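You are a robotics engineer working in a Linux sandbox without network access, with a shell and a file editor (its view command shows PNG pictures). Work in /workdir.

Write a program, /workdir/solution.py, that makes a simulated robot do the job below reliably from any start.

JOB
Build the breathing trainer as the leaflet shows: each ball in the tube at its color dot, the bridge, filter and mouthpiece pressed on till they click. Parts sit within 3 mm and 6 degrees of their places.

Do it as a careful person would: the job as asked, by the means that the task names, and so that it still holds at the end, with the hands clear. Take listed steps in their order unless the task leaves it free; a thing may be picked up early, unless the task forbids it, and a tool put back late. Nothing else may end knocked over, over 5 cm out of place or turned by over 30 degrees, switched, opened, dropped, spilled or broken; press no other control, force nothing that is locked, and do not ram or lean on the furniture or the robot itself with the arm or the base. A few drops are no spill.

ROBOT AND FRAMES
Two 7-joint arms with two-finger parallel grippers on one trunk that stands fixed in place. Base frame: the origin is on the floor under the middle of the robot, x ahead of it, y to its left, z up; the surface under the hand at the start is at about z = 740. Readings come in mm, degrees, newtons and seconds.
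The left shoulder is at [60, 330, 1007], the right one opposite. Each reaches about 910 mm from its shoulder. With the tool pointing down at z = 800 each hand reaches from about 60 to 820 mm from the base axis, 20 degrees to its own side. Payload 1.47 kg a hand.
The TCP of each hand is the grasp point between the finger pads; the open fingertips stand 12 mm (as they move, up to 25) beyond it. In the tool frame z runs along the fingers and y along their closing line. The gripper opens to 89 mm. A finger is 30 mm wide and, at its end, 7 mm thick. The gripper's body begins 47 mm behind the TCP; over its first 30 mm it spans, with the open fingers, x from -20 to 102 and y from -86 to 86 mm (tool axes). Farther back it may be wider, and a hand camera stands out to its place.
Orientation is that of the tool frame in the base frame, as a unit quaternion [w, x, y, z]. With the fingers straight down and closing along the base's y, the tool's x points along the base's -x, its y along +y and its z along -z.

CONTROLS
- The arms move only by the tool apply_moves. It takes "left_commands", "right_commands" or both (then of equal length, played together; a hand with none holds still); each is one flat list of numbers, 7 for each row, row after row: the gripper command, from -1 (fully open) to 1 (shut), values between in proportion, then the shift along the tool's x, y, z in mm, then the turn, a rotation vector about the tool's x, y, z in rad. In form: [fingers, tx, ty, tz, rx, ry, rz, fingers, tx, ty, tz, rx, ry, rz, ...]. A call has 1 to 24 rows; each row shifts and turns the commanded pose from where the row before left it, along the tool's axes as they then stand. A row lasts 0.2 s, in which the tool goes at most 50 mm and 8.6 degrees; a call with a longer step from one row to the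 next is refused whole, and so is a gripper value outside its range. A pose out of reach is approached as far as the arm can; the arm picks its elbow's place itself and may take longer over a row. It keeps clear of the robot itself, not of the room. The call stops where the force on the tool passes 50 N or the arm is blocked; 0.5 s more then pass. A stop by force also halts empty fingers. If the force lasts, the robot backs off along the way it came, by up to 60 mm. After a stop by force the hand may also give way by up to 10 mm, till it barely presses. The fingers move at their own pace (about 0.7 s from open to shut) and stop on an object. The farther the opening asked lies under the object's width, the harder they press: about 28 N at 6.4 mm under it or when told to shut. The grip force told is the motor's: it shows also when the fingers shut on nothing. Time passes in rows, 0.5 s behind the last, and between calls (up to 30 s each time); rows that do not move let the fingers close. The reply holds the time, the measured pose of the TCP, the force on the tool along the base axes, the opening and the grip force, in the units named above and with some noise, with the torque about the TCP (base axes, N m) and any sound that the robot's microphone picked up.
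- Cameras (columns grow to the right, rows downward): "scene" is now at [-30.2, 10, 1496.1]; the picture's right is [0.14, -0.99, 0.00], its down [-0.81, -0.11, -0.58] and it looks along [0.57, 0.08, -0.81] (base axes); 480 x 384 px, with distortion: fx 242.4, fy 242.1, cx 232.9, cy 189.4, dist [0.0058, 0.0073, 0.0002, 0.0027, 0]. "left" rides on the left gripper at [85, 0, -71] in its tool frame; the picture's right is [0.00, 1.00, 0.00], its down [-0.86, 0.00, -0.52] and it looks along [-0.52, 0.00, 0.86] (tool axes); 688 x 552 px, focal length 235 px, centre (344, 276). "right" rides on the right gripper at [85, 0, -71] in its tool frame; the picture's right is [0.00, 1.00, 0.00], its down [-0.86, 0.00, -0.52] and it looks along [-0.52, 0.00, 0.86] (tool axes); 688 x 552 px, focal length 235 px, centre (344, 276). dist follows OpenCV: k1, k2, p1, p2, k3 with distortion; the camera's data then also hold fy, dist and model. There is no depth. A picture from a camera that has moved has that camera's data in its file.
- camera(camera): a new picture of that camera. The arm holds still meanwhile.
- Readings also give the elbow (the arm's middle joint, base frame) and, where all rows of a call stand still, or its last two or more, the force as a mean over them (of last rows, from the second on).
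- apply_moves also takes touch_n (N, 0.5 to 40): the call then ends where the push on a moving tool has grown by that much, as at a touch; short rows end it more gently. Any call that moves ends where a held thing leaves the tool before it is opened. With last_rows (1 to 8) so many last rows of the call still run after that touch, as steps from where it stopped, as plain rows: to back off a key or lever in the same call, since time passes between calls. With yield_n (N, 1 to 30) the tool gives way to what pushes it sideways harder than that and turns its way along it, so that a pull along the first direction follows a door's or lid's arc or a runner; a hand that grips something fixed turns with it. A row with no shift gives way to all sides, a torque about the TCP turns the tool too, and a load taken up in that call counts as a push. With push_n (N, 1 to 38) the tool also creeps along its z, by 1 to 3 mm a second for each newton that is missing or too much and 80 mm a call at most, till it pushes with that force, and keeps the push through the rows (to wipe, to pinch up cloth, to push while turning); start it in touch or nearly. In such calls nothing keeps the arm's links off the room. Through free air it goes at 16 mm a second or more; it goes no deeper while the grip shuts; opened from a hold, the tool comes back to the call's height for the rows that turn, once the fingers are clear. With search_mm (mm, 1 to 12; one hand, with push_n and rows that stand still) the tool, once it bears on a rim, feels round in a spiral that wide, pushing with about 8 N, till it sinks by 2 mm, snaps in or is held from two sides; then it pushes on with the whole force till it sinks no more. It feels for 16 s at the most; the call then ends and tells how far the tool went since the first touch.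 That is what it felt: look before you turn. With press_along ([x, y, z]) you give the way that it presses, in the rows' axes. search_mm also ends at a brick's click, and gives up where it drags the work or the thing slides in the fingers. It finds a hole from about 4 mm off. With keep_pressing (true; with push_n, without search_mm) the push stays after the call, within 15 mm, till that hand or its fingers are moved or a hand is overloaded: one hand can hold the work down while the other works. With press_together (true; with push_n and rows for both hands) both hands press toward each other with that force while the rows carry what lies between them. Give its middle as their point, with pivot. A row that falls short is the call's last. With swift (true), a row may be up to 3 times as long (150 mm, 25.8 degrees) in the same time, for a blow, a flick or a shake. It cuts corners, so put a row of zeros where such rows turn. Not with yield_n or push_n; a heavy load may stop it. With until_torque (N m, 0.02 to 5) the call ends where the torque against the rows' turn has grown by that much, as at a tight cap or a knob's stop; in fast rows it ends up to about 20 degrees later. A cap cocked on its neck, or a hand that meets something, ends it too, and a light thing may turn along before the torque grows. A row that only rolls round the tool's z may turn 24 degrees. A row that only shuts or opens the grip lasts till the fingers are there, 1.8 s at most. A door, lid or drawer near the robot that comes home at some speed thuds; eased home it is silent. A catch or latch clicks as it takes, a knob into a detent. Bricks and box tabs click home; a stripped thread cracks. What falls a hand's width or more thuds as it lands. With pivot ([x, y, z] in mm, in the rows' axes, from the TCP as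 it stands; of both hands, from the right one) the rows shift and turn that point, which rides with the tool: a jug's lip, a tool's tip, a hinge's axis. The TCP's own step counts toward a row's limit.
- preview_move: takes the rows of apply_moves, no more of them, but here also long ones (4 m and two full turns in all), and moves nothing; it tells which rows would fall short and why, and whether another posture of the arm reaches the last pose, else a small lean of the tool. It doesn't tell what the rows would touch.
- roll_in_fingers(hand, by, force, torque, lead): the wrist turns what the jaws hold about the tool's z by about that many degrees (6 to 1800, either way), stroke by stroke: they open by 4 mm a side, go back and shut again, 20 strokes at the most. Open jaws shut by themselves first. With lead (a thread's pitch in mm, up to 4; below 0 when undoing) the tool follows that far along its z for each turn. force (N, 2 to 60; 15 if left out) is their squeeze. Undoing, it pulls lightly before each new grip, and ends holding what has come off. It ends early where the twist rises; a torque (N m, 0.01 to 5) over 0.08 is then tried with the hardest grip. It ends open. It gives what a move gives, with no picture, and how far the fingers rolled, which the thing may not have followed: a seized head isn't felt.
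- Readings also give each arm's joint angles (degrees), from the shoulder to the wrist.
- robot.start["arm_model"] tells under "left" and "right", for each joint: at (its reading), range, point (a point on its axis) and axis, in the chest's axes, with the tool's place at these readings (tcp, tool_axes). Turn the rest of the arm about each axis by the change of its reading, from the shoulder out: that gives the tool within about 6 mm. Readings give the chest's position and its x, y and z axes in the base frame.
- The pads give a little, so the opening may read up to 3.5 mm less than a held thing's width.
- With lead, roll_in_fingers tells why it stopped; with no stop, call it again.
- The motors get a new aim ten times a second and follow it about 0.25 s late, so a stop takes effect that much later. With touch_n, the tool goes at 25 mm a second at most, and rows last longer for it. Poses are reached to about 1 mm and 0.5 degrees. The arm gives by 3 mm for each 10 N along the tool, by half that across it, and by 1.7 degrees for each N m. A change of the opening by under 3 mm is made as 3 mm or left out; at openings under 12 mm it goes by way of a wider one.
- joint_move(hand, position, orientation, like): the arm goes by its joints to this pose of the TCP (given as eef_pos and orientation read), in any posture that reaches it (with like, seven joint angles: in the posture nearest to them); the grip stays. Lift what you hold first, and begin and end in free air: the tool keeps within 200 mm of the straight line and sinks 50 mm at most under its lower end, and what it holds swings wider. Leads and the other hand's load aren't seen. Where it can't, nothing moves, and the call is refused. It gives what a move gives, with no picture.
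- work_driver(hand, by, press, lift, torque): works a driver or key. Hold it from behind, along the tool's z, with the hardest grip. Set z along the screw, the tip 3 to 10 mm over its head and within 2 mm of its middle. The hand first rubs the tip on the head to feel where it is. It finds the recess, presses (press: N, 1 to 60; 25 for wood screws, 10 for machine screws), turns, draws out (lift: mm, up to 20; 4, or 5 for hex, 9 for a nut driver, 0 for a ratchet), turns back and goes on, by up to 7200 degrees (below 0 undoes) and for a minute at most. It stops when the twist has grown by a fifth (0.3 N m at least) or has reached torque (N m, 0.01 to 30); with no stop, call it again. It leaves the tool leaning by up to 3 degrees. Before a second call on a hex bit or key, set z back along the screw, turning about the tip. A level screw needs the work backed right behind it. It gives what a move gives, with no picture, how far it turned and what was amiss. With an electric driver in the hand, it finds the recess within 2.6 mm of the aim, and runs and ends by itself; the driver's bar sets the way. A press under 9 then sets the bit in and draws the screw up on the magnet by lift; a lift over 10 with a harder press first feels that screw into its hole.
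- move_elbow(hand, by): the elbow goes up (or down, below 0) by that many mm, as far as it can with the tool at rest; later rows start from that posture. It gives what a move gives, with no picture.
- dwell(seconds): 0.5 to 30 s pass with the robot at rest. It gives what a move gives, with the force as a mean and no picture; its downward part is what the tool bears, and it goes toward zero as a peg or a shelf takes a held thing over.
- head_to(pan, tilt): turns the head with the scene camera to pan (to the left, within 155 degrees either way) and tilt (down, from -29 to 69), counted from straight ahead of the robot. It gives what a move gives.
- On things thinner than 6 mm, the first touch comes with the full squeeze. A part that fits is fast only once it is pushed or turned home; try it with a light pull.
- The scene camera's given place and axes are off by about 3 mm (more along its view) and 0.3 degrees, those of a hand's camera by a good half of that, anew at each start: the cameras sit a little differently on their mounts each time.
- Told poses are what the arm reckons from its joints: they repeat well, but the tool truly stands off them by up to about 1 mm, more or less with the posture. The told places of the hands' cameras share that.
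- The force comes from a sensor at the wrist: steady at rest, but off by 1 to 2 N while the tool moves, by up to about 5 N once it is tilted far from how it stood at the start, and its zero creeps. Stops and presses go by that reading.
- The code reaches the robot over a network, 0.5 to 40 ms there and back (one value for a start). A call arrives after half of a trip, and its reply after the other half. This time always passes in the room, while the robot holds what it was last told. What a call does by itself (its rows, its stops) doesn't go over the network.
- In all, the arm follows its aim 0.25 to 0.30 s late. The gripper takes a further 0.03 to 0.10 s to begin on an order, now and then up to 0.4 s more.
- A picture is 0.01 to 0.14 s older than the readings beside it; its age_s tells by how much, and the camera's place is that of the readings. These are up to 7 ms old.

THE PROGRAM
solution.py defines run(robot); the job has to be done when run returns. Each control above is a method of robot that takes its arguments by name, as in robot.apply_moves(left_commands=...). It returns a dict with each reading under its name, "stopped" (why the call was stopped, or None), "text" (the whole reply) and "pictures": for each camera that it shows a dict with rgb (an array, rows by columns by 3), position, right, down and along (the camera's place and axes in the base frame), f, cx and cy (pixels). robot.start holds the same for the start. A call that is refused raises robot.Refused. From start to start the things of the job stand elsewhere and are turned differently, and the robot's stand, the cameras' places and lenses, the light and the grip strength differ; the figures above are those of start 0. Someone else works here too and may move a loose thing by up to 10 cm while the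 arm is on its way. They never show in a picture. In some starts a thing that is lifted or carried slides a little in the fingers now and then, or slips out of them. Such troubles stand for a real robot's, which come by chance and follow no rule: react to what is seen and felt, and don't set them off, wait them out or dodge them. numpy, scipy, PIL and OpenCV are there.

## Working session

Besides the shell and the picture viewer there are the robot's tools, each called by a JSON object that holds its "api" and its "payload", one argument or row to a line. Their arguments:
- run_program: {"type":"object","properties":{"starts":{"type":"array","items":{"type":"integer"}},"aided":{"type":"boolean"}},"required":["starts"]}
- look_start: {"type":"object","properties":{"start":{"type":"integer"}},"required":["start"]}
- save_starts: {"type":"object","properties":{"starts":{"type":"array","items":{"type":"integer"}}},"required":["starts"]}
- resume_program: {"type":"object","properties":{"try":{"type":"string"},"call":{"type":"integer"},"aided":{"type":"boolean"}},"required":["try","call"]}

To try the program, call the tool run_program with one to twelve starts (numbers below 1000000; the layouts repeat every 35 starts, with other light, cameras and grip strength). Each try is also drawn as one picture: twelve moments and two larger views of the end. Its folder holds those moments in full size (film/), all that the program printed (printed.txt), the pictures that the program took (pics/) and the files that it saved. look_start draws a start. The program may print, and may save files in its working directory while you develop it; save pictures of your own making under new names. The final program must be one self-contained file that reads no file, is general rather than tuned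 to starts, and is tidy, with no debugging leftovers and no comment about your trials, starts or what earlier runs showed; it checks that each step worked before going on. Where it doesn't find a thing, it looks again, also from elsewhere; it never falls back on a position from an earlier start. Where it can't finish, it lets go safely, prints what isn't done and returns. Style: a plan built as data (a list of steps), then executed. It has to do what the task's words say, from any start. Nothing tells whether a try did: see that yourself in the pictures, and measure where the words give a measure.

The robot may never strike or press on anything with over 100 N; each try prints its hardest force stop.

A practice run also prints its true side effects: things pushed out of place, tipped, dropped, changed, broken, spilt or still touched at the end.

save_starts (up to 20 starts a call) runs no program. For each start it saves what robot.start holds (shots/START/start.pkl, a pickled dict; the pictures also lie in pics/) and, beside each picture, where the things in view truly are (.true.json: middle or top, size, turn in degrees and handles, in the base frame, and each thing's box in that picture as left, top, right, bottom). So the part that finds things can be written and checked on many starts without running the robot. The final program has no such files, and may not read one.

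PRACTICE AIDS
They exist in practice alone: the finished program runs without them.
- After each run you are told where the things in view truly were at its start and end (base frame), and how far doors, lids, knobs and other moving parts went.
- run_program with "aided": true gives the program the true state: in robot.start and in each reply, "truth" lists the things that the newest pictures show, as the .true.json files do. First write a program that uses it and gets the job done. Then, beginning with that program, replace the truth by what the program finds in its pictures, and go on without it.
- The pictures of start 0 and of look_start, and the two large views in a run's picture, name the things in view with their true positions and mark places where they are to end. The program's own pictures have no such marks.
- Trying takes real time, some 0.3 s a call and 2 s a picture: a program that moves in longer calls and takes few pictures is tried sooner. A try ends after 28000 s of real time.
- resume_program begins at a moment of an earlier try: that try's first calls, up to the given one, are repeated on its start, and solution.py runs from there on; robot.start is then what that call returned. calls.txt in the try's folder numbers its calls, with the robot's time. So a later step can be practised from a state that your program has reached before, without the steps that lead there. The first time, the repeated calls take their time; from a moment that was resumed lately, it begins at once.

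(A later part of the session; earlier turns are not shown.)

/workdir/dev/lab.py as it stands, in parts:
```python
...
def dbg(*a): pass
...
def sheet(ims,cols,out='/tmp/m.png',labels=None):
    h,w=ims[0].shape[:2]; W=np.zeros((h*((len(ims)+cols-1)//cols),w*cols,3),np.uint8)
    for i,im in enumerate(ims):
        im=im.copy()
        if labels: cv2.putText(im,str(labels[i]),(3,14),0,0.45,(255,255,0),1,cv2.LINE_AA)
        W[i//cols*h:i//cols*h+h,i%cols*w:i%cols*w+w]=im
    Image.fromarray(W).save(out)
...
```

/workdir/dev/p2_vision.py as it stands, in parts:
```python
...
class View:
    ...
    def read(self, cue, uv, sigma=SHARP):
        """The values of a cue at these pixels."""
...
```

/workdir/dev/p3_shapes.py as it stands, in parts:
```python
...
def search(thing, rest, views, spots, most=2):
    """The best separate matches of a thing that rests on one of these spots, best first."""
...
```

{"api": "run_program", "payload": {
  "starts": [422,423,428,436,437,439,441,444,447,451,453,454]
}}

```text
start 422: the program ran to its end; ended at 477 s after 363 calls; force stops 0; side effects: none; picture: runs/038_start422/film.png
truly, at the start (base frame, mm): air tube middle [534.0, 66.0, 801.0], turned -135.0 degrees; float ball middle [337.0, -203.0, 760.0], turned 123.0 degrees; air tube middle [470.0, 190.0, 801.0], turned -90.0 degrees; float ball middle [326.0, 166.0, 760.0], turned -104.0 degrees; air tube middle [430.0, 83.0, 801.0], turned 88.0 degrees; float ball middle [291.0, -112.0, 751.0], turned 63.0 degrees; top bridge middle [351.0, 36.0, 759.0], turned -100.0 degrees; air filter middle [410.0, -160.0, 768.0], turned -166.0 degrees; hose mouthpiece middle [533.0, -205.0, 762.0], turned 110.0 degrees; day cup middle [580.0, -403.0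, 755.0], turned -90.0 degrees; day cup middle [510.0, -424.0, 755.0], turned -90.0 degrees; timer battery middle [660.0, -417.0, 769.0], turned -90.0 degrees; timer battery middle [660.0, -463.0, 769.0], turned -90.0 degrees; battery block middle [660.0, -440.0, 749.0], turned -90.0 degrees; trainer base middle [458.0, -30.0, 809.0], turned -90.0 degrees; day cup middle [580.0, -475.0, 755.0], turned -90.0 degrees
truly, at the end (base frame, mm): air tube middle [479.0, -47.0, 817.0], turned -119.0 degrees; air tube middle [479.0, -81.0, 817.0], turned -75.0 degrees; float ball middle [480.0, -47.0, 776.0], turned -134.0 degrees; air tube middle [478.0, -12.0, 817.0], turned 118.0 degrees; float ball middle [480.0, -81.0, 776.0], turned 63.0 degrees; top bridge middle [478.0, -30.0, 873.0], turned -89.0 degrees; air filter middle [434.0, 21.0, 785.0], turned -151.0 degrees; hose mouthpiece middle [434.0, 22.0, 834.0], turned -91.0 degrees; day cup middle [510.0, -424.0, 755.0], turned -90.0 degrees; day cup middle [510.0, -497.0, 755.0], turned -90.0 degrees; day cup middle [580.0, -403.0, 755.0], turned -90.0 degrees; day cup middle [580.0, -475.0, 755.0], turned -90.0 degrees; day cup middle [510.0, -570.0, 755.0], turned -90.0 degrees; day cup middle [580.0, -547.0, 755.0], turned -90.0 degrees; timer battery middle [660.0, -417.0, 769.0], turned -90.0 degrees; timer battery middle [660.0, -463.0, 769.0], turned -90.0 degrees
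bridge on the tubes: the bridge is not where it was

start 423: the program ran to its end; ended at 425 s after 323 calls; force stops 0; side effects: none; picture: runs/038_start423/film.png
truly, at the start (base frame, mm): air tube middle [529.0, 156.0, 801.0], turned -139.0 degrees; float ball middle [336.0, -169.0, 760.0], turned -144.0 degrees; air tube middle [470.0, 240.0, 801.0], turned -90.0 degrees; float ball middle [365.0, 255.0, 760.0], turned -81.0 degrees; air tube middle [425.0, 170.0, 801.0], turned -90.0 degrees; float ball middle [310.0, -16.0, 760.0], turned -87.0 degrees; top bridge middle [355.0, 40.0, 759.0], turned -90.0 degrees; air filter middle [455.0, -120.0, 768.0], turned -90.0 degrees; hose mouthpiece middle [510.0, -190.0, 791.0], turned -90.0 degrees; trainer base middle [458.0, 20.0, 809.0], turned -90.0 degrees; trainer kit board middle [440.0, 20.0, 750.0], turned -90.0 degrees
truly, at the end (base frame, mm): air tube middle [479.0, 37.0, 817.0], turned -107.0 degrees; air tube middle [479.0, -32.0, 817.0], turned -91.0 degrees; air tube middle [479.0, 2.0, 817.0], turned -75.0 degrees; top bridge middle [479.0, 19.0, 873.0], turned -90.0 degrees; air filter middle [435.0, 71.0, 785.0], turned -90.0 degrees; hose mouthpiece middle [435.0, 73.0, 833.0], turned -90.0 degrees; day cup middle [510.0, -374.0, 755.0], turned -90.0 degrees; day cup middle [510.0, -447.0, 755.0], turned -90.0 degrees; day cup middle [510.0, -520.0, 755.0], turned -90.0 degrees; day cup middle [580.0, -353.0, 755.0], turned -90.0 degrees; day cup middle [580.0, -425.0, 755.0], turned -90.0 degrees; day cup middle [580.0, -497.0, 755.0], turned -90.0 degrees; timer battery middle [660.0, -367.0, 769.0], turned -90.0 degrees; timer battery middle [660.0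, -413.0, 769.0], turned -90.0 degrees; battery block middle [660.0, -390.0, 749.0], turned -90.0 degrees; day cup middle [653.0, -500.0, 755.0], turned -90.0 degrees

start 428: the program ran to its end; ended at 446 s after 346 calls; force stops 0; side effects: none; picture: runs/038_start428/film.png
truly, at the start (base frame, mm): air tube middle [490.0, 47.0, 801.0], turned 27.0 degrees; float ball middle [391.0, -323.0, 760.0], turned 51.0 degrees; air tube middle [442.0, 127.0, 801.0], turned 102.0 degrees; float ball middle [368.0, 143.0, 760.0], turned -27.0 degrees; air tube middle [415.0, 47.0, 801.0], turned 78.0 degrees; float ball middle [399.0, -187.0, 760.0], turned 180.0 degrees; top bridge middle [355.0, -60.0, 759.0], turned -90.0 degrees; air filter middle [466.0, -196.0, 768.0], turned -3.0 degrees; hose mouthpiece middle [583.0, -234.0, 760.0], turned 61.0 degrees; trainer base middle [458.0, -80.0, 809.0], turned -90.0 degrees; trainer kit board middle [440.0, -80.0, 750.0], turned -90.0 degrees; day cup middle [510.0, -474.0, 755.0], turned -90.0 degrees
truly, at the end (base frame, mm): air tube middle [483.0, -63.0, 817.0], turned 56.0 degrees; float ball middle [483.0, -62.0, 776.0], turned 152.0 degrees; air tube middle [481.0, -131.0, 817.0], turned 119.0 degrees; float ball middle [482.0, -98.0, 776.0], turned -123.0 degrees; air tube middle [482.0, -98.0, 817.0], turned 107.0 degrees; float ball middle [481.0, -131.0, 776.0], turned -91.0 degrees; top bridge middle [482.0, -81.0, 873.0], turned -90.0 degrees; air filter middle [439.0, -29.0, 785.0], turned -108.0 degrees; hose mouthpiece middle [439.0, -28.0, 833.0], turned 90.0 degrees; day cup middle [510.0, -474.0, 755.0], turned -90.0 degrees; day cup middle [510.0, -547.0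, 755.0], turned -90.0 degrees; day cup middle [580.0, -453.0, 755.0], turned -90.0 degrees; day cup middle [580.0, -525.0, 755.0], turned -90.0 degrees; trainer base middle [462.0, -80.0, 809.0], turned -91.0 degrees; trainer kit board middle [440.0, -80.0, 750.0], turned -90.0 degrees; day cup middle [510.0, -620.0, 755.0], turned -90.0 degrees

start 436: the program ran to its end; ended at 425 s after 337 calls; force stops 0; side effects: none; picture: runs/038_start436/film.png
truly, at the start (base frame, mm): air tube middle [470.0, 48.0, 801.0], turned 26.0 degrees; float ball middle [242.0, -198.0, 751.0], turned 45.0 degrees; air tube middle [420.0, 140.0, 801.0], turned -90.0 degrees; float ball middle [240.0, 145.0, 751.0], turned -168.0 degrees; air tube middle [375.0, 70.0, 801.0], turned -90.0 degrees; float ball middle [356.0, -208.0, 760.0], turned -98.0 degrees; top bridge middle [292.0, -88.0, 759.0], turned 87.0 degrees; air filter middle [419.0, -202.0, 768.0], turned 83.0 degrees; hose mouthpiece middle [491.0, -260.0, 762.0], turned -46.0 degrees; trainer base middle [408.0, -80.0, 809.0], turned -90.0 degrees; trainer kit board middle [390.0, -80.0, 750.0], turned -90.0 degrees; breathing trainer leaflet middle [729.0, 34.0, 873.0], turned -71.0 degrees; day cup middle [530.0, -453.0, 755.0], turned -90.0 degrees; day cup middle [460.0, -474.0, 755.0], turned -90.0 degrees; timer battery middle [610.0, -467.0, 769.0], turned -90.0 degrees
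truly, at the end (base frame, mm): air tube middle [429.0, -62.0, 817.0], turned 56.0 degrees; float ball middle [428.0, -62.0, 776.0], turned 45.0 degrees; air tube middle [428.0, -130.0, 817.0], turned -75.0 degrees; float ball middle [429.0, -96.0, 776.0], turned -168.0 degrees; air tube middle [429.0, -96.0, 817.0], turned -60.0 degrees; float ball middle [429.0, -130.0, 776.0], turned -83.0 degrees; top bridge middle [429.0, -79.0, 873.0], turned 89.0 degrees; air filter middle [385.0, -28.0, 785.0], turned -8.0 degrees; hose mouthpiece middle [385.0, -27.0, 834.0], turned -91.0 degrees; day cup middle [460.0, -474.0, 755.0], turned -90.0 degrees; day cup middle [530.0, -453.0, 755.0], turned -90.0 degrees; day cup middle [460.0, -547.0, 755.0], turned -90.0 degrees; day cup middle [530.0, -525.0, 755.0], turned -90.0 degrees; timer battery middle [610.0, -467.0, 769.0], turned -90.0 degrees; trainer base middle [409.0, -79.0, 809.0], turned -91.0 degrees; day cup middle [460.0, -620.0, 755.0], turned -90.0 degrees

start 437: the program ran to its end; ended at 444 s after 336 calls; force stops 0; side effects: none; picture: runs/038_start437/film.png
truly, at the start (base frame, mm): air tube middle [543.0, 70.0, 801.0], turned -179.0 degrees; float ball middle [341.0, -298.0, 760.0], turned 126.0 degrees; air tube middle [470.0, 140.0, 801.0], turned -90.0 degrees; float ball middle [322.0, 129.0, 760.0], turned 180.0 degrees; air tube middle [425.0, 70.0, 801.0], turned -90.0 degrees; float ball middle [292.0, -182.0, 751.0], turned -139.0 degrees; top bridge middle [349.0, -5.0, 759.0], turned 108.0 degrees; air filter middle [455.0, -220.0, 768.0], turned -90.0 degrees; hose mouthpiece middle [485.0, -347.0, 760.0], turned 174.0 degrees; timer battery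 middle [660.0, -467.0, 769.0], turned -90.0 degrees; day cup middle [580.0, -453.0, 755.0], turned -90.0 degrees; breathing trainer leaflet middle [748.0, -5.0, 873.0], turned -76.0 degrees; trainer base middle [458.0, -80.0, 809.0], turned -90.0 degrees; battery block middle [660.0, -490.0, 749.0], turned -90.0 degrees; day cup middle [510.0, -474.0, 755.0], turned -90.0 degrees; timer battery middle [660.0, -513.0, 769.0], turned -90.0 degrees
truly, at the end (base frame, mm): air tube middle [479.0, -97.0, 817.0], turned -165.0 degrees; float ball middle [479.0, -63.0, 776.0], turned -83.0 degrees; air tube middle [479.0, -131.0, 817.0], turned -75.0 degrees; float ball middle [479.0, -96.0, 776.0], turned 29.0 degrees; air tube middle [479.0, -63.0, 817.0], turned -62.0 degrees; float ball middle [479.0, -131.0, 776.0], turned -139.0 degrees; top bridge middle [479.0, -80.0, 873.0], turned 90.0 degrees; air filter middle [436.0, -28.0, 785.0], turned 165.0 degrees; hose mouthpiece middle [436.0, -27.0, 834.0], turned -92.0 degrees; day cup middle [510.0, -474.0, 755.0], turned -90.0 degrees; day cup middle [510.0, -547.0, 755.0], turned -90.0 degrees; day cup middle [580.0, -453.0, 755.0], turned -90.0 degrees; day cup middle [580.0, -525.0, 755.0], turned -90.0 degrees; trainer base middle [459.0, -79.0, 809.0], turned -91.0 degrees; trainer kit board middle [440.0, -80.0, 750.0], turned -90.0 degrees; day cup middle [510.0, -620.0, 755.0], turned -90.0 degrees

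start 439: the program ran to its end; ended at 411 s after 321 calls; force stops 0; side effects: none; picture: runs/038_start439/film.png
truly, at the start (base frame, mm): air tube middle [489.0, 211.0, 801.0], turned -72.0 degrees; float ball middle [320.0, -130.0, 760.0], turned -90.0 degrees; air tube middle [420.0, 290.0, 801.0], turned -90.0 degrees; float ball middle [262.0, 277.0, 760.0], turned -42.0 degrees; air tube middle [384.0, 186.0, 801.0], turned 73.0 degrees; float ball middle [259.0, 37.0, 760.0], turned 141.0 degrees; top bridge middle [305.0, 90.0, 759.0], turned -90.0 degrees; air filter middle [389.0, -104.0, 768.0], turned 19.0 degrees; hose mouthpiece middle [460.0, -140.0, 791.0], turned -90.0 degrees; trainer base middle [408.0, 70.0, 809.0], turned -90.0 degrees; trainer kit board middle [390.0, 70.0, 750.0], turned -90.0 degrees; breathing trainer leaflet middle [706.0, 5.0, 873.0], turned -106.0 degrees; day cup middle [530.0, -303.0, 755.0], turned -90.0 degrees; day cup middle [460.0, -324.0, 755.0], turned -90.0 degrees; timer battery middle [610.0, -317.0, 769.0], turned -90.0 degrees; battery block middle [610.0, -340.0, 749.0], turned -90.0 degrees
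truly, at the end (base frame, mm): air tube middle [428.0, 52.0, 817.0], turned -57.0 degrees; air tube middle [429.0, 19.0, 817.0], turned -90.0 degrees; air tube middle [429.0, 86.0, 817.0], turned 104.0 degrees; top bridge middle [429.0, 69.0, 873.0], turned -90.0 degrees; air filter middle [385.0, 121.0, 785.0], turned 79.0 degrees; hose mouthpiece middle [385.0, 121.0, 834.0], turned -90.0 degrees; day cup middle [460.0, -324.0, 755.0], turned -90.0 degrees; day cup middle [460.0, -397.0, 755.0], turned -90.0 degrees; day cup middle [460.0, -470.0, 755.0], turned -90.0 degrees; day cup middle [530.0, -375.0, 755.0], turned -90.0 degrees; day cup middle [530.0, -303.0, 755.0], turned -90.0 degrees; day cup middle [530.0, -447.0, 755.0], turned -90.0 degrees; timer battery middle [610.0, -363.0, 769.0], turned -90.0 degrees; timer battery middle [610.0, -317.0, 769.0], turned -90.0 degrees; battery block middle [610.0, -340.0, 749.0], turned -90.0 degrees; day cup middle [603.0, -450.0, 755.0], turned -90.0 degrees

start 441: the program ran to its end; ended at 549 s after 460 calls; force stops 0; side effects: none; picture: runs/038_start441/film.png
truly, at the start (base frame, mm): air tube middle [501.0, 160.0, 801.0], turned 62.0 degrees; float ball middle [359.0, -201.0, 760.0], turned 105.0 degrees; air tube middle [420.0, 240.0, 801.0], turned -90.0 degrees; float ball middle [351.0, 206.0, 760.0], turned -110.0 degrees; air tube middle [375.0, 145.0, 801.0], turned -22.0 degrees; float ball middle [265.0, -155.0, 760.0], turned -150.0 degrees; top bridge middle [308.0, -34.0, 759.0], turned 89.0 degrees; air filter middle [417.0, -155.0, 768.0], turned -141.0 degrees; hose mouthpiece middle [481.0, -256.0, 757.0], turned 40.0 degrees; trainer base middle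 [408.0, 20.0, 809.0], turned -90.0 degrees; trainer kit board middle [390.0, 20.0, 750.0], turned -90.0 degrees; breathing trainer leaflet middle [745.0, -37.0, 873.0], turned -102.0 degrees; day cup middle [530.0, -353.0, 755.0], turned -90.0 degrees; day cup middle [460.0, -374.0, 755.0], turned -90.0 degrees; timer battery middle [610.0, -367.0, 769.0], turned -90.0 degrees; battery block middle [610.0, -390.0, 749.0], turned -90.0 degrees
truly, at the end (base frame, mm): air tube middle [429.0, 4.0, 817.0], turned 77.0 degrees; float ball middle [430.0, 38.0, 776.0], turned 165.0 degrees; air tube middle [430.0, -30.0, 817.0], turned -90.0 degrees; float ball middle [429.0, 5.0, 776.0], turned 100.0 degrees; air tube middle [430.0, 38.0, 817.0], turned 8.0 degrees; float ball middle [430.0, -30.0, 776.0], turned -91.0 degrees; top bridge middle [429.0, 21.0, 873.0], turned 90.0 degrees; air filter middle [385.0, 72.0, 785.0], turned -141.0 degrees; hose mouthpiece middle [465.0, -105.0, 791.0], turned -160.0 degrees; day cup middle [460.0, -374.0, 755.0], turned -90.0 degrees; day cup middle [460.0, -447.0, 755.0], turned -90.0 degrees; day cup middle [530.0, -353.0, 755.0], turned -90.0 degrees; day cup middle [530.0, -425.0, 755.0], turned -90.0 degrees; day cup middle [460.0, -520.0, 755.0], turned -90.0 degrees; day cup middle [530.0, -497.0, 755.0], turned -90.0 degrees; timer battery middle [610.0, -367.0, 769.0], turned -90.0 degrees
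mouthpiece on the filter: no way to take the mouthpiece
mouthpiece on the filter: no way to take the mouthpiece
mouthpiece on the filter: no way to take the mouthpiece
mouthpiece on the filter: no way to take the mouthpiece
mouthpiece on the filter: no way to take the mouthpiece
mouthpiece on the filter: no way to take the mouthpiece
mouthpiece on the filter: no way to take the mouthpiece
mouthpiece on the filter: no way to take the mouthpiece
not done: mouthpiece on the filter

start 444: the program ran to its end; ended at 535 s after 409 calls; force stops 0; side effects: none; picture: runs/038_start444/film.png
truly, at the start (base frame, mm): air tube middle [634.0, 59.0, 754.0], turned -92.0 degrees; float ball middle [377.0, -289.0, 760.0], turned -123.0 degrees; air tube middle [470.0, 190.0, 801.0], turned -90.0 degrees; float ball middle [322.0, 169.0, 760.0], turned -148.0 degrees; air tube middle [394.0, 137.0, 801.0], turned 114.0 degrees; float ball middle [368.0, -145.0, 760.0], turned 32.0 degrees; top bridge middle [355.0, -10.0, 759.0], turned -90.0 degrees; air filter middle [455.0, -170.0, 768.0], turned -90.0 degrees; hose mouthpiece middle [608.0, -197.0, 758.0], turned 37.0 degrees; trainer base middle [458.0, -30.0, 809.0], turned -90.0 degrees; trainer kit board middle [440.0, -30.0, 750.0], turned -90.0 degrees
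truly, at the end (base frame, mm): air tube middle [479.0, -47.0, 817.0], turned 135.0 degrees; air tube middle [479.0, -81.0, 817.0], turned -75.0 degrees; air tube middle [480.0, -13.0, 817.0], turned 159.0 degrees; float ball middle [479.0, -81.0, 776.0], turned 124.0 degrees; top bridge middle [479.0, -30.0, 873.0], turned -90.0 degrees; air filter middle [436.0, 21.0, 785.0], turned -165.0 degrees; hose mouthpiece middle [436.0, 22.0, 833.0], turned -91.0 degrees; day cup middle [510.0, -424.0, 755.0], turned -90.0 degrees; day cup middle [510.0, -497.0, 755.0], turned -90.0 degrees; day cup middle [580.0, -403.0, 755.0], turned -90.0 degrees; day cup middle [580.0, -475.0, 755.0], turned -90.0 degrees; day cup middle [510.0, -570.0, 755.0], turned -90.0 degrees; day cup middle [580.0, -547.0, 755.0], turned -90.0 degrees; timer battery middle [660.0, -417.0, 769.0], turned -90.0 degrees; timer battery middle [660.0, -463.0, 769.0], turned -90.0 degrees; battery block middle [660.0, -440.0, 749.0], turned -90.0 degrees

start 447: the program ran to its end; ended at 561 s after 417 calls; force stops 0; side effects: none; picture: runs/038_start447/film.png
truly, at the start (base frame, mm): air tube middle [629.0, 69.0, 754.0], turned 90.0 degrees; float ball middle [329.0, -203.0, 760.0], turned 145.0 degrees; air tube middle [449.0, 176.0, 801.0], turned -30.0 degrees; float ball middle [406.0, 189.0, 760.0], turned 98.0 degrees; air tube middle [425.0, 120.0, 801.0], turned -90.0 degrees; float ball middle [292.0, -70.0, 751.0], turned -165.0 degrees; top bridge middle [355.0, -10.0, 759.0], turned -90.0 degrees; air filter middle [455.0, -170.0, 768.0], turned -90.0 degrees; hose mouthpiece middle [505.0, -196.0, 762.0], turned 115.0 degrees; trainer base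 middle [458.0, -30.0, 809.0], turned -90.0 degrees; trainer kit board middle [440.0, -30.0, 750.0], turned -90.0 degrees
truly, at the end (base frame, mm): air tube middle [480.0, -48.0, 817.0], turned -13.0 degrees; air tube middle [480.0, -81.0, 818.0], turned -16.0 degrees; float ball middle [480.0, -48.0, 776.0], turned 37.0 degrees; air tube middle [481.0, -14.0, 818.0], turned -60.0 degrees; float ball middle [480.0, -81.0, 776.0], turned -165.0 degrees; top bridge middle [480.0, -31.0, 873.0], turned -90.0 degrees; air filter middle [437.0, 21.0, 785.0], turned 166.0 degrees; hose mouthpiece middle [437.0, 21.0, 833.0], turned -90.0 degrees; day cup middle [510.0, -424.0, 755.0], turned -90.0 degrees; day cup middle [510.0, -497.0, 755.0], turned -90.0 degrees; day cup middle [580.0, -403.0, 755.0], turned -90.0 degrees; day cup middle [580.0, -475.0, 755.0], turned -90.0 degrees; day cup middle [510.0, -570.0, 755.0], turned -90.0 degrees; day cup middle [580.0, -547.0, 755.0], turned -90.0 degrees; timer battery middle [660.0, -417.0, 769.0], turned -90.0 degrees; timer battery middle [660.0, -463.0, 769.0], turned -90.0 degrees
tube at the yellow dot: the left arm stopped in row 5 (left hand): the held thing left the tool; the commanded pose is now the measured one

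start 451: the program ran to its end; ended at 526 s after 394 calls; force stops 0; side effects: none; picture: runs/038_start451/film.png
truly, at the start (base frame, mm): air tube middle [593.0, 168.0, 754.0], turned -90.0 degrees; float ball middle [286.0, -223.0, 760.0], turned 2.0 degrees; air tube middle [420.0, 240.0, 801.0], turned -90.0 degrees; float ball middle [293.0, 206.0, 760.0], turned 32.0 degrees; air tube middle [375.0, 170.0, 801.0], turned -90.0 degrees; float ball middle [266.0, -85.0, 760.0], turned -148.0 degrees; top bridge middle [310.0, 16.0, 759.0], turned -87.0 degrees; air filter middle [402.0, -164.0, 768.0], turned -177.0 degrees; hose mouthpiece middle [497.0, -233.0, 762.0], turned 15.0 degrees; trainer base middle [408.0, 20.0, 809.0], turned -90.0 degrees; trainer kit board middle [390.0, 20.0, 750.0], turned -90.0 degrees; breathing trainer leaflet middle [733.0, -80.0, 873.0], turned -101.0 degrees; day cup middle [460.0, -374.0, 755.0], turned -90.0 degrees
truly, at the end (base frame, mm): air tube middle [429.0, 37.0, 817.0], turned -46.0 degrees; air tube middle [429.0, -32.0, 817.0], turned -91.0 degrees; air tube middle [429.0, 3.0, 817.0], turned -61.0 degrees; top bridge middle [429.0, 20.0, 873.0], turned -91.0 degrees; air filter middle [386.0, 71.0, 785.0], turned -148.0 degrees; hose mouthpiece middle [387.0, 72.0, 833.0], turned -90.0 degrees; day cup middle [460.0, -374.0, 755.0], turned -90.0 degrees; day cup middle [460.0, -447.0, 755.0], turned -90.0 degrees; day cup middle [530.0, -353.0, 755.0], turned -90.0 degrees; day cup middle [530.0, -425.0, 755.0], turned -90.0 degrees; day cup middle [460.0, -520.0, 755.0], turned -90.0 degrees; day cup middle [530.0, -497.0, 755.0], turned -90.0 degrees; timer battery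 middle [610.0, -367.0, 769.0], turned -90.0 degrees; timer battery middle [610.0, -413.0, 769.0], turned -90.0 degrees; battery block middle [610.0, -390.0, 749.0], turned -90.0 degrees; day cup middle [603.0, -500.0, 755.0], turned -90.0 degrees
bridge on the tubes: the bridge is not where it was

start 453: the program ran to its end; ended at 447 s after 342 calls; force stops 0; side effects: none; picture: runs/038_start453/film.png
truly, at the start (base frame, mm): air tube middle [504.0, 10.0, 801.0], turned -102.0 degrees; float ball middle [307.0, -308.0, 760.0], turned 96.0 degrees; air tube middle [377.0, 113.0, 801.0], turned 58.0 degrees; float ball middle [281.0, 94.0, 760.0], turned -61.0 degrees; air tube middle [352.0, 32.0, 801.0], turned -158.0 degrees; float ball middle [271.0, -221.0, 760.0], turned -160.0 degrees; top bridge middle [305.0, -60.0, 759.0], turned -90.0 degrees; air filter middle [377.0, -205.0, 768.0], turned 71.0 degrees; hose mouthpiece middle [437.0, -360.0, 757.0], turned -152.0 degrees; trainer base middle [408.0, -80.0, 809.0], turned -90.0 degrees; trainer kit board middle [390.0, -80.0, 750.0], turned -90.0 degrees; day cup middle [460.0, -474.0, 755.0], turned -90.0 degrees; day cup middle [530.0, -453.0, 755.0], turned -90.0 degrees; timer battery middle [610.0, -467.0, 769.0], turned -90.0 degrees; day cup middle [460.0, -547.0, 755.0], turned -90.0 degrees
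truly, at the end (base frame, mm): air tube middle [430.0, -98.0, 817.0], turned -74.0 degrees; air tube middle [429.0, -132.0, 817.0], turned 90.0 degrees; float ball middle [429.0, -98.0, 776.0], turned -107.0 degrees; air tube middle [431.0, -64.0, 817.0], turned -112.0 degrees; float ball middle [430.0, -131.0, 776.0], turned -102.0 degrees; top bridge middle [431.0, -81.0, 873.0], turned -91.0 degrees; air filter middle [388.0, -29.0, 785.0], turned 100.0 degrees; hose mouthpiece middle [388.0, -28.0, 834.0], turned 93.0 degrees; day cup middle [460.0, -474.0, 755.0], turned -90.0 degrees; day cup middle [530.0, -453.0, 755.0], turned -90.0 degrees; day cup middle [460.0, -547.0, 755.0], turned -90.0 degrees; day cup middle [530.0, -525.0, 755.0], turned -90.0 degrees; timer battery middle [610.0, -467.0, 769.0], turned -90.0 degrees; trainer base middle [411.0, -80.0, 809.0], turned -91.0 degrees; day cup middle [460.0, -620.0, 755.0], turned -90.0 degrees; timer battery middle [610.0, -513.0, 769.0], turned -90.0 degrees

start 454: the program ran to its end; ended at 520 s after 396 calls; force stops 0; side effects: none; picture: runs/038_start454/film.png
truly, at the start (base frame, mm): air tube middle [470.0, 154.0, 801.0], turned 118.0 degrees; float ball middle [320.0, -180.0, 760.0], turned -90.0 degrees; air tube middle [404.0, 222.0, 801.0], turned 93.0 degrees; float ball middle [268.0, 203.0, 760.0], turned 169.0 degrees; air tube middle [337.0, 162.0, 801.0], turned 164.0 degrees; float ball middle [320.0, -120.0, 760.0], turned -90.0 degrees; top bridge middle [293.0, -19.0, 759.0], turned 62.0 degrees; air filter middle [413.0, -139.0, 768.0], turned -93.0 degrees; hose mouthpiece middle [516.0, -265.0, 753.0], turned 20.0 degrees; breathing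 trainer leaflet middle [728.0, 139.0, 873.0], turned -95.0 degrees; trainer base middle [408.0, 20.0, 809.0], turned -90.0 degrees; trainer kit board middle [390.0, 20.0, 750.0], turned -90.0 degrees; day cup middle [460.0, -374.0, 755.0], turned -90.0 degrees
truly, at the end (base frame, mm): air tube middle [431.0, 39.0, 817.0], turned 149.0 degrees; float ball middle [430.0, 38.0, 776.0], turned -27.0 degrees; air tube middle [432.0, -29.0, 817.0], turned 111.0 degrees; float ball middle [430.0, 5.0, 776.0], turned 111.0 degrees; air tube middle [431.0, 5.0, 817.0], turned -163.0 degrees; float ball middle [432.0, -30.0, 776.0], turned -26.0 degrees; top bridge middle [431.0, 22.0, 873.0], turned 92.0 degrees; air filter middle [385.0, 72.0, 785.0], turned -89.0 degrees; hose mouthpiece middle [385.0, 74.0, 833.0], turned -88.0 degrees; day cup middle [460.0, -374.0, 755.0], turned -90.0 degrees; day cup middle [460.0, -447.0, 755.0], turned -90.0 degrees; day cup middle [530.0, -353.0, 755.0], turned -90.0 degrees; day cup middle [530.0, -425.0, 755.0], turned -90.0 degrees; day cup middle [460.0, -520.0, 755.0], turned -90.0 degrees; day cup middle [530.0, -497.0, 755.0], turned -90.0 degrees; timer battery middle [610.0, -367.0, 769.0], turned -90.0 degrees
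```

```bash
cd /workdir
ls runs/038_start441 runs/038_start441/pics | tr '\n' ' ' | sed 's/[0-9]*_[a-z]*.json //g' | cut -c1-1500; cat dev/data.py; cat dev/replay.py
```

```text
runs/038_start441: calls.txt film film.png pics printed.txt solution.py  runs/038_start441/pics: 000_left.png 000_right.png 000_scene.png 003_scene.png 009_left.png 013_left.png 022_right.png 026_right.png 032_right.png 036_right.png 043_right.png 046_right.png 060_right.png 077_left.png 089_left.png 094_left.png 112_left.png 118_left.png 130_left.png 134_left.png 148_left.png 153_left.png 165_left.png 168_left.png 182_left.png 190_right.png 201_right.png 210_right.png 218_left.png 229_left.png 239_left.png 246_right.png 257_right.png 267_right.png 272_right.png 283_right.png 301_right.png 306_right.png 317_right.png 321_right.png 341_right.png 347_right.png 354_right.png 358_right.png 365_left.png 369_left.png 376_left.png 380_left.png 387_right.png 391_right.png 398_right.png 402_right.png 409_left.png 413_left.png 420_left.png 424_left.png 431_right.png 435_right.png 441_right.png 445_right.png 453_left.png 457_left.png 463_left.png 467_left.png 474_right.png 478_right.png 485_right.png 489_right.png 496_left.png 500_left.png 
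import pickle,glob,json,os,numpy as np
from PIL import Image
def load(d):
    """list of (call index, hand, last reading, picture dict with rgb)"""
    log=pickle.load(open(d+'/rec.pkl','rb'))
    files=sorted((f for f in glob.glob(d+'/pics/*.png') if not os.path.basename(f).startswith('000_')),key=lambda f:int(os.path.basename(f).split('_')[0]))
    out=[];last=log[0][2];k=0
    for i,(n,kw,r) in enumerate(log):
        if i==0 or isinstance(r,tuple): continue
        if n=='camera':
            h=kw['camera']; p=dict(r['pictures'][h])
            assert files[k].endswith(h+'.png'),(files[k],h)
            p['rgb']=np.array(Image.open(files[k]).convert('RGB')); p['file']=files[k]; k+=1
            out.append((i,h,last,p))
        elif 'left_eef_pos' in r: last=r
    return log,out
def truth(start):
    T={}
    for f in glob.glob(f'/workdir/shots/{start%35}/pics/*scene.true.json'):
        for t in json.load(open(f))['things']: T.setdefault(t['name'],[]).append(t)
    return T
def truth(start):
    seen={}
    for f in glob.glob(f'/workdir/shots/{start%35}/pics/*.true.json'):
        for t in json.load(open(f))['things']: seen[t['name'],tuple(t['centre'])]=t
    for d in glob.glob(f'/workdir/runs/008_start*'):
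        if int(d.split('start')[1])%35==start%35:
            for n,k,r in pickle.load(open(d+'/rec.pkl','rb')):
                if isinstance(r,dict):
                    for t in r.get('truth',[]):
                        if not any(a==t['name'] and np.linalg.norm(np.subtract(c,t['centre']))<8 for a,c in seen): seen[t['name'],tuple(t['centre'])]=t
    T={}
    for (n,c),t in seen.items(): T.setdefault(n,[]).append(t)
    return T
# replay.py RUN [solution] : feed a run's recorded replies to a (dev) build; its dbg goes to /tmp/replay/dbg.txt
import sys,os,glob,pickle,resource,time,numpy as np
from PIL import Image
d=glob.glob(f'/workdir/runs/{sys.argv[1]}*')[0]; src=sys.argv[2] if len(sys.argv)>2 else '/workdir/solution.py'
log=pickle.load(open(d+'/rec.pkl','rb'))
files=sorted((f for f in glob.glob(d+'/pics/*.png') if not os.path.basename(f).startswith('000_')),key=lambda f:int(os.path.basename(f).split('_')[0]))
class Off(BaseException): pass
class Robot:
    class Refused(Exception): pass
    def __init__(s):
        s.i=0; s.k=0; s.start=log[0][2]
        for c,p in s.start['pictures'].items(): p['rgb']=np.array(Image.open(glob.glob(f'{d}/pics/000_{c}.png')[0] if glob.glob(f'{d}/pics/000_{c}.png') else files[0]).convert('RGB'))
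    def __getattr__(s,n):
        def call(**k):
            s.i+=1
            if s.i>=len(log) or log[s.i][0]!=n: raise Off(f'call {s.i}: {n}, recorded {log[s.i][0] if s.i<len(log) else None}')
            r=log[s.i][2]
            if isinstance(r,tuple): raise s.Refused(r[1])
            if n=='camera':
                r=dict(r,pictures={k['camera']:dict(r['pictures'][k['camera']],rgb=np.array(Image.open(files[s.k]).convert('RGB')))}); s.k+=1
            return r
        return call
os.makedirs('/tmp/replay',exist_ok=True); os.chdir('/tmp/replay')
ns={'__name__':'__main__'}; exec(compile(open(src).read(),src,'exec'),ns); R=Robot()
try: ns['run'](R); print('ended at',R.i,'of',len(log)-1)
except Off as e: print('diverged:',e)
print('peak MB',resource.getrusage(0).ru_maxrss//1024,'cpu',round(time.process_time()))
```

View /workdir/runs/038_start441/film.png

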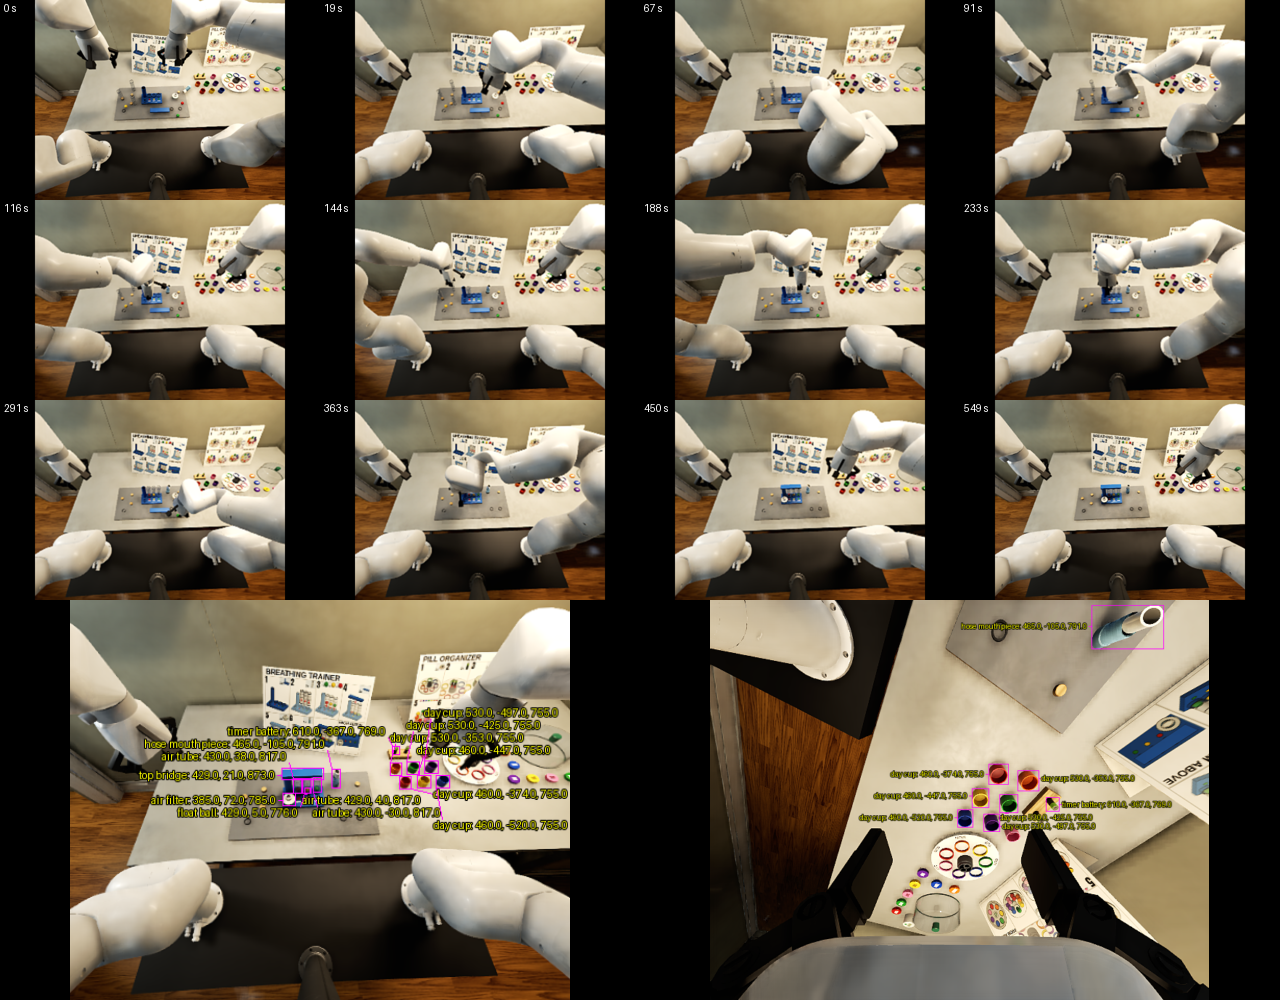

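```bash
cd /workdir; cat > /tmp/sp.py <<'E'
import glob,re,numpy as np,collections
rows=[]
for d in sorted(glob.glob('runs/0[23]*_start*')):
    if int(d[5:8])<23 or int(d[5:8]) in(26,28,35,36,37): continue
    try: L=open(d+'/dbg.txt').read().splitlines()
    except: continue
    base=None;last=None
    for l in L:
        w=l.replace('[',' ').replace(']',' ').split()
        if len(w)<3: continue
        if w[1]=='base': base=np.array(w[2:4],float)
        if w[1]=='grasp': last=w[2]
        if w[1]=='spot':
            m=re.search(r'spot (\S+) \[(.*?)\] (\S+) (\S+) (\S+)',l); p=np.array(m[2].split(),float)
            rows.append((int(d.split('start')[1])%35,last,m[1],*np.round(p[:2]-base).astype(int).tolist(),round(float(m[5]),1)))
g=collections.defaultdict(list)
for r in rows: g[r[0],r[1][:1]].append(r[3:])
for k in sorted(g): print(k,g[k])
E
python /tmp/sp.py; dev/py - <<'E'
from lab import *
d='/workdir/runs/038_start441/pics/'
sheet([cv2.resize(np.ascontiguousarray(np.array(Image.open(d+n+'.png').convert('RGB'))[::-1,::-1]),None,fx=.66,fy=.66,interpolation=cv2.INTER_AREA) for n in('032_right','046_right','060_right','246_right','341_right','354_right')],3,labels=[32,46,60,246,341,354])
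E
```

```text
(0, 'm') [(-18, -225, 5.3)]
(1, 'm') [(-19, -225, 5.2)]
(2, 'm') [(-18, -225, 5.2), (-19, -224, 5.2)]
(4, 'm') [(61, -153, 5.4)]
(5, 'm') [(-19, -225, 5.0), (-19, -225, 5.0)]
(6, 'm') [(-18, -225, 5.0), (-19, -224, 5.0), (-19, -225, 5.0)]
(7, 'm') [(-19, -225, 5.1)]
(8, 'm') [(-19, -205, 5.8), (41, -165, 6.7), (-19, -205, 5.7), (41, -165, 6.8)]
(9, 'm') [(62, -164, 8.6)]
(10, 'm') [(-20, -226, 6.2)]
(11, 'm') [(60, -146, 5.8), (61, -145, 5.9), (62, -125, 6.2)]
(11, 't') [(81, 196, 5.5), (82, 215, 7.1)]
(12, 'm') [(61, -145, 5.0)]
(13, 'b') [(-40, 216, 11.0)]
(13, 'm') [(-19, -225, 5.8), (-20, -226, 5.7), (-25, -225, 5.6)]
(14, 'm') [(61, -146, 5.0)]
(15, 'm') [(61, -145, 5.9)]
(16, 'm') [(-19, -185, 5.1)]
(17, 'b') [(60, 217, 10.3)]
(17, 'm') [(1, -225, 6.4), (62, -164, 5.8)]
(18, 'm') [(0, -184, 4.9)]
(20, 'm') [(21, -124, 6.0), (22, -125, 6.0)]
(21, 'm') [(-20, -124, 7.9), (57, -125, 6.4)]
(22, 'm') [(60, -145, 5.1)]
(23, 'm') [(-18, -225, 5.4), (62, -165, 7.8), (-20, -225, 5.4), (60, -145, 8.0)]
(24, 'm') [(-18, -225, 6.1), (-38, -185, 7.2), (-18, -225, 6.1), (-38, -185, 7.3)]
(24, 't') [(62, -125, 9.4), (62, -125, 9.4)]
(25, 'm') [(1, -205, 7.0)]
(25, 't') [(61, -125, 7.9), (61, -125, 6.3)]
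(26, 'm') [(-18, -224, 5.0)]
(27, 'm') [(-40, -225, 7.3), (-20, -225, 7.4)]
(27, 't') [(60, 195, 8.9), (60, 195, 8.9), (-119, 155, 7.3), (60, 195, 9.1)]
(28, 'm') [(61, -124, 7.1), (61, -126, 5.1)]
(29, 'm') [(-18, -224, 5.6), (-38, -184, 7.3), (-4, -225, 5.7), (-44, -205, 7.4), (-18, -225, 6.2), (-38, -185, 7.3)]
(30, 'm') [(-20, -225, 5.2)]
(31, 'm') [(61, -144, 7.2), (61, -124, 4.7), (61, -225, 5.9), (-1, -146, 5.3), (59, -147, 5.4), (61, -124, 5.2), (-39, -124, 6.5)]
(31, 't') [(41, -125, 7.3), (61, 196, 12.8)]
(32, 'm') [(61, -122, 5.7)]
(33, 'm') [(60, -145, 5.5)]
(34, 'f') [(-21, -225, 7.4)]
(34, 'm') [(-19, -225, 5.6), (61, -165, 8.2), (-19, -224, 5.0)]
(34, 't') [(61, 196, 8.0)]
```

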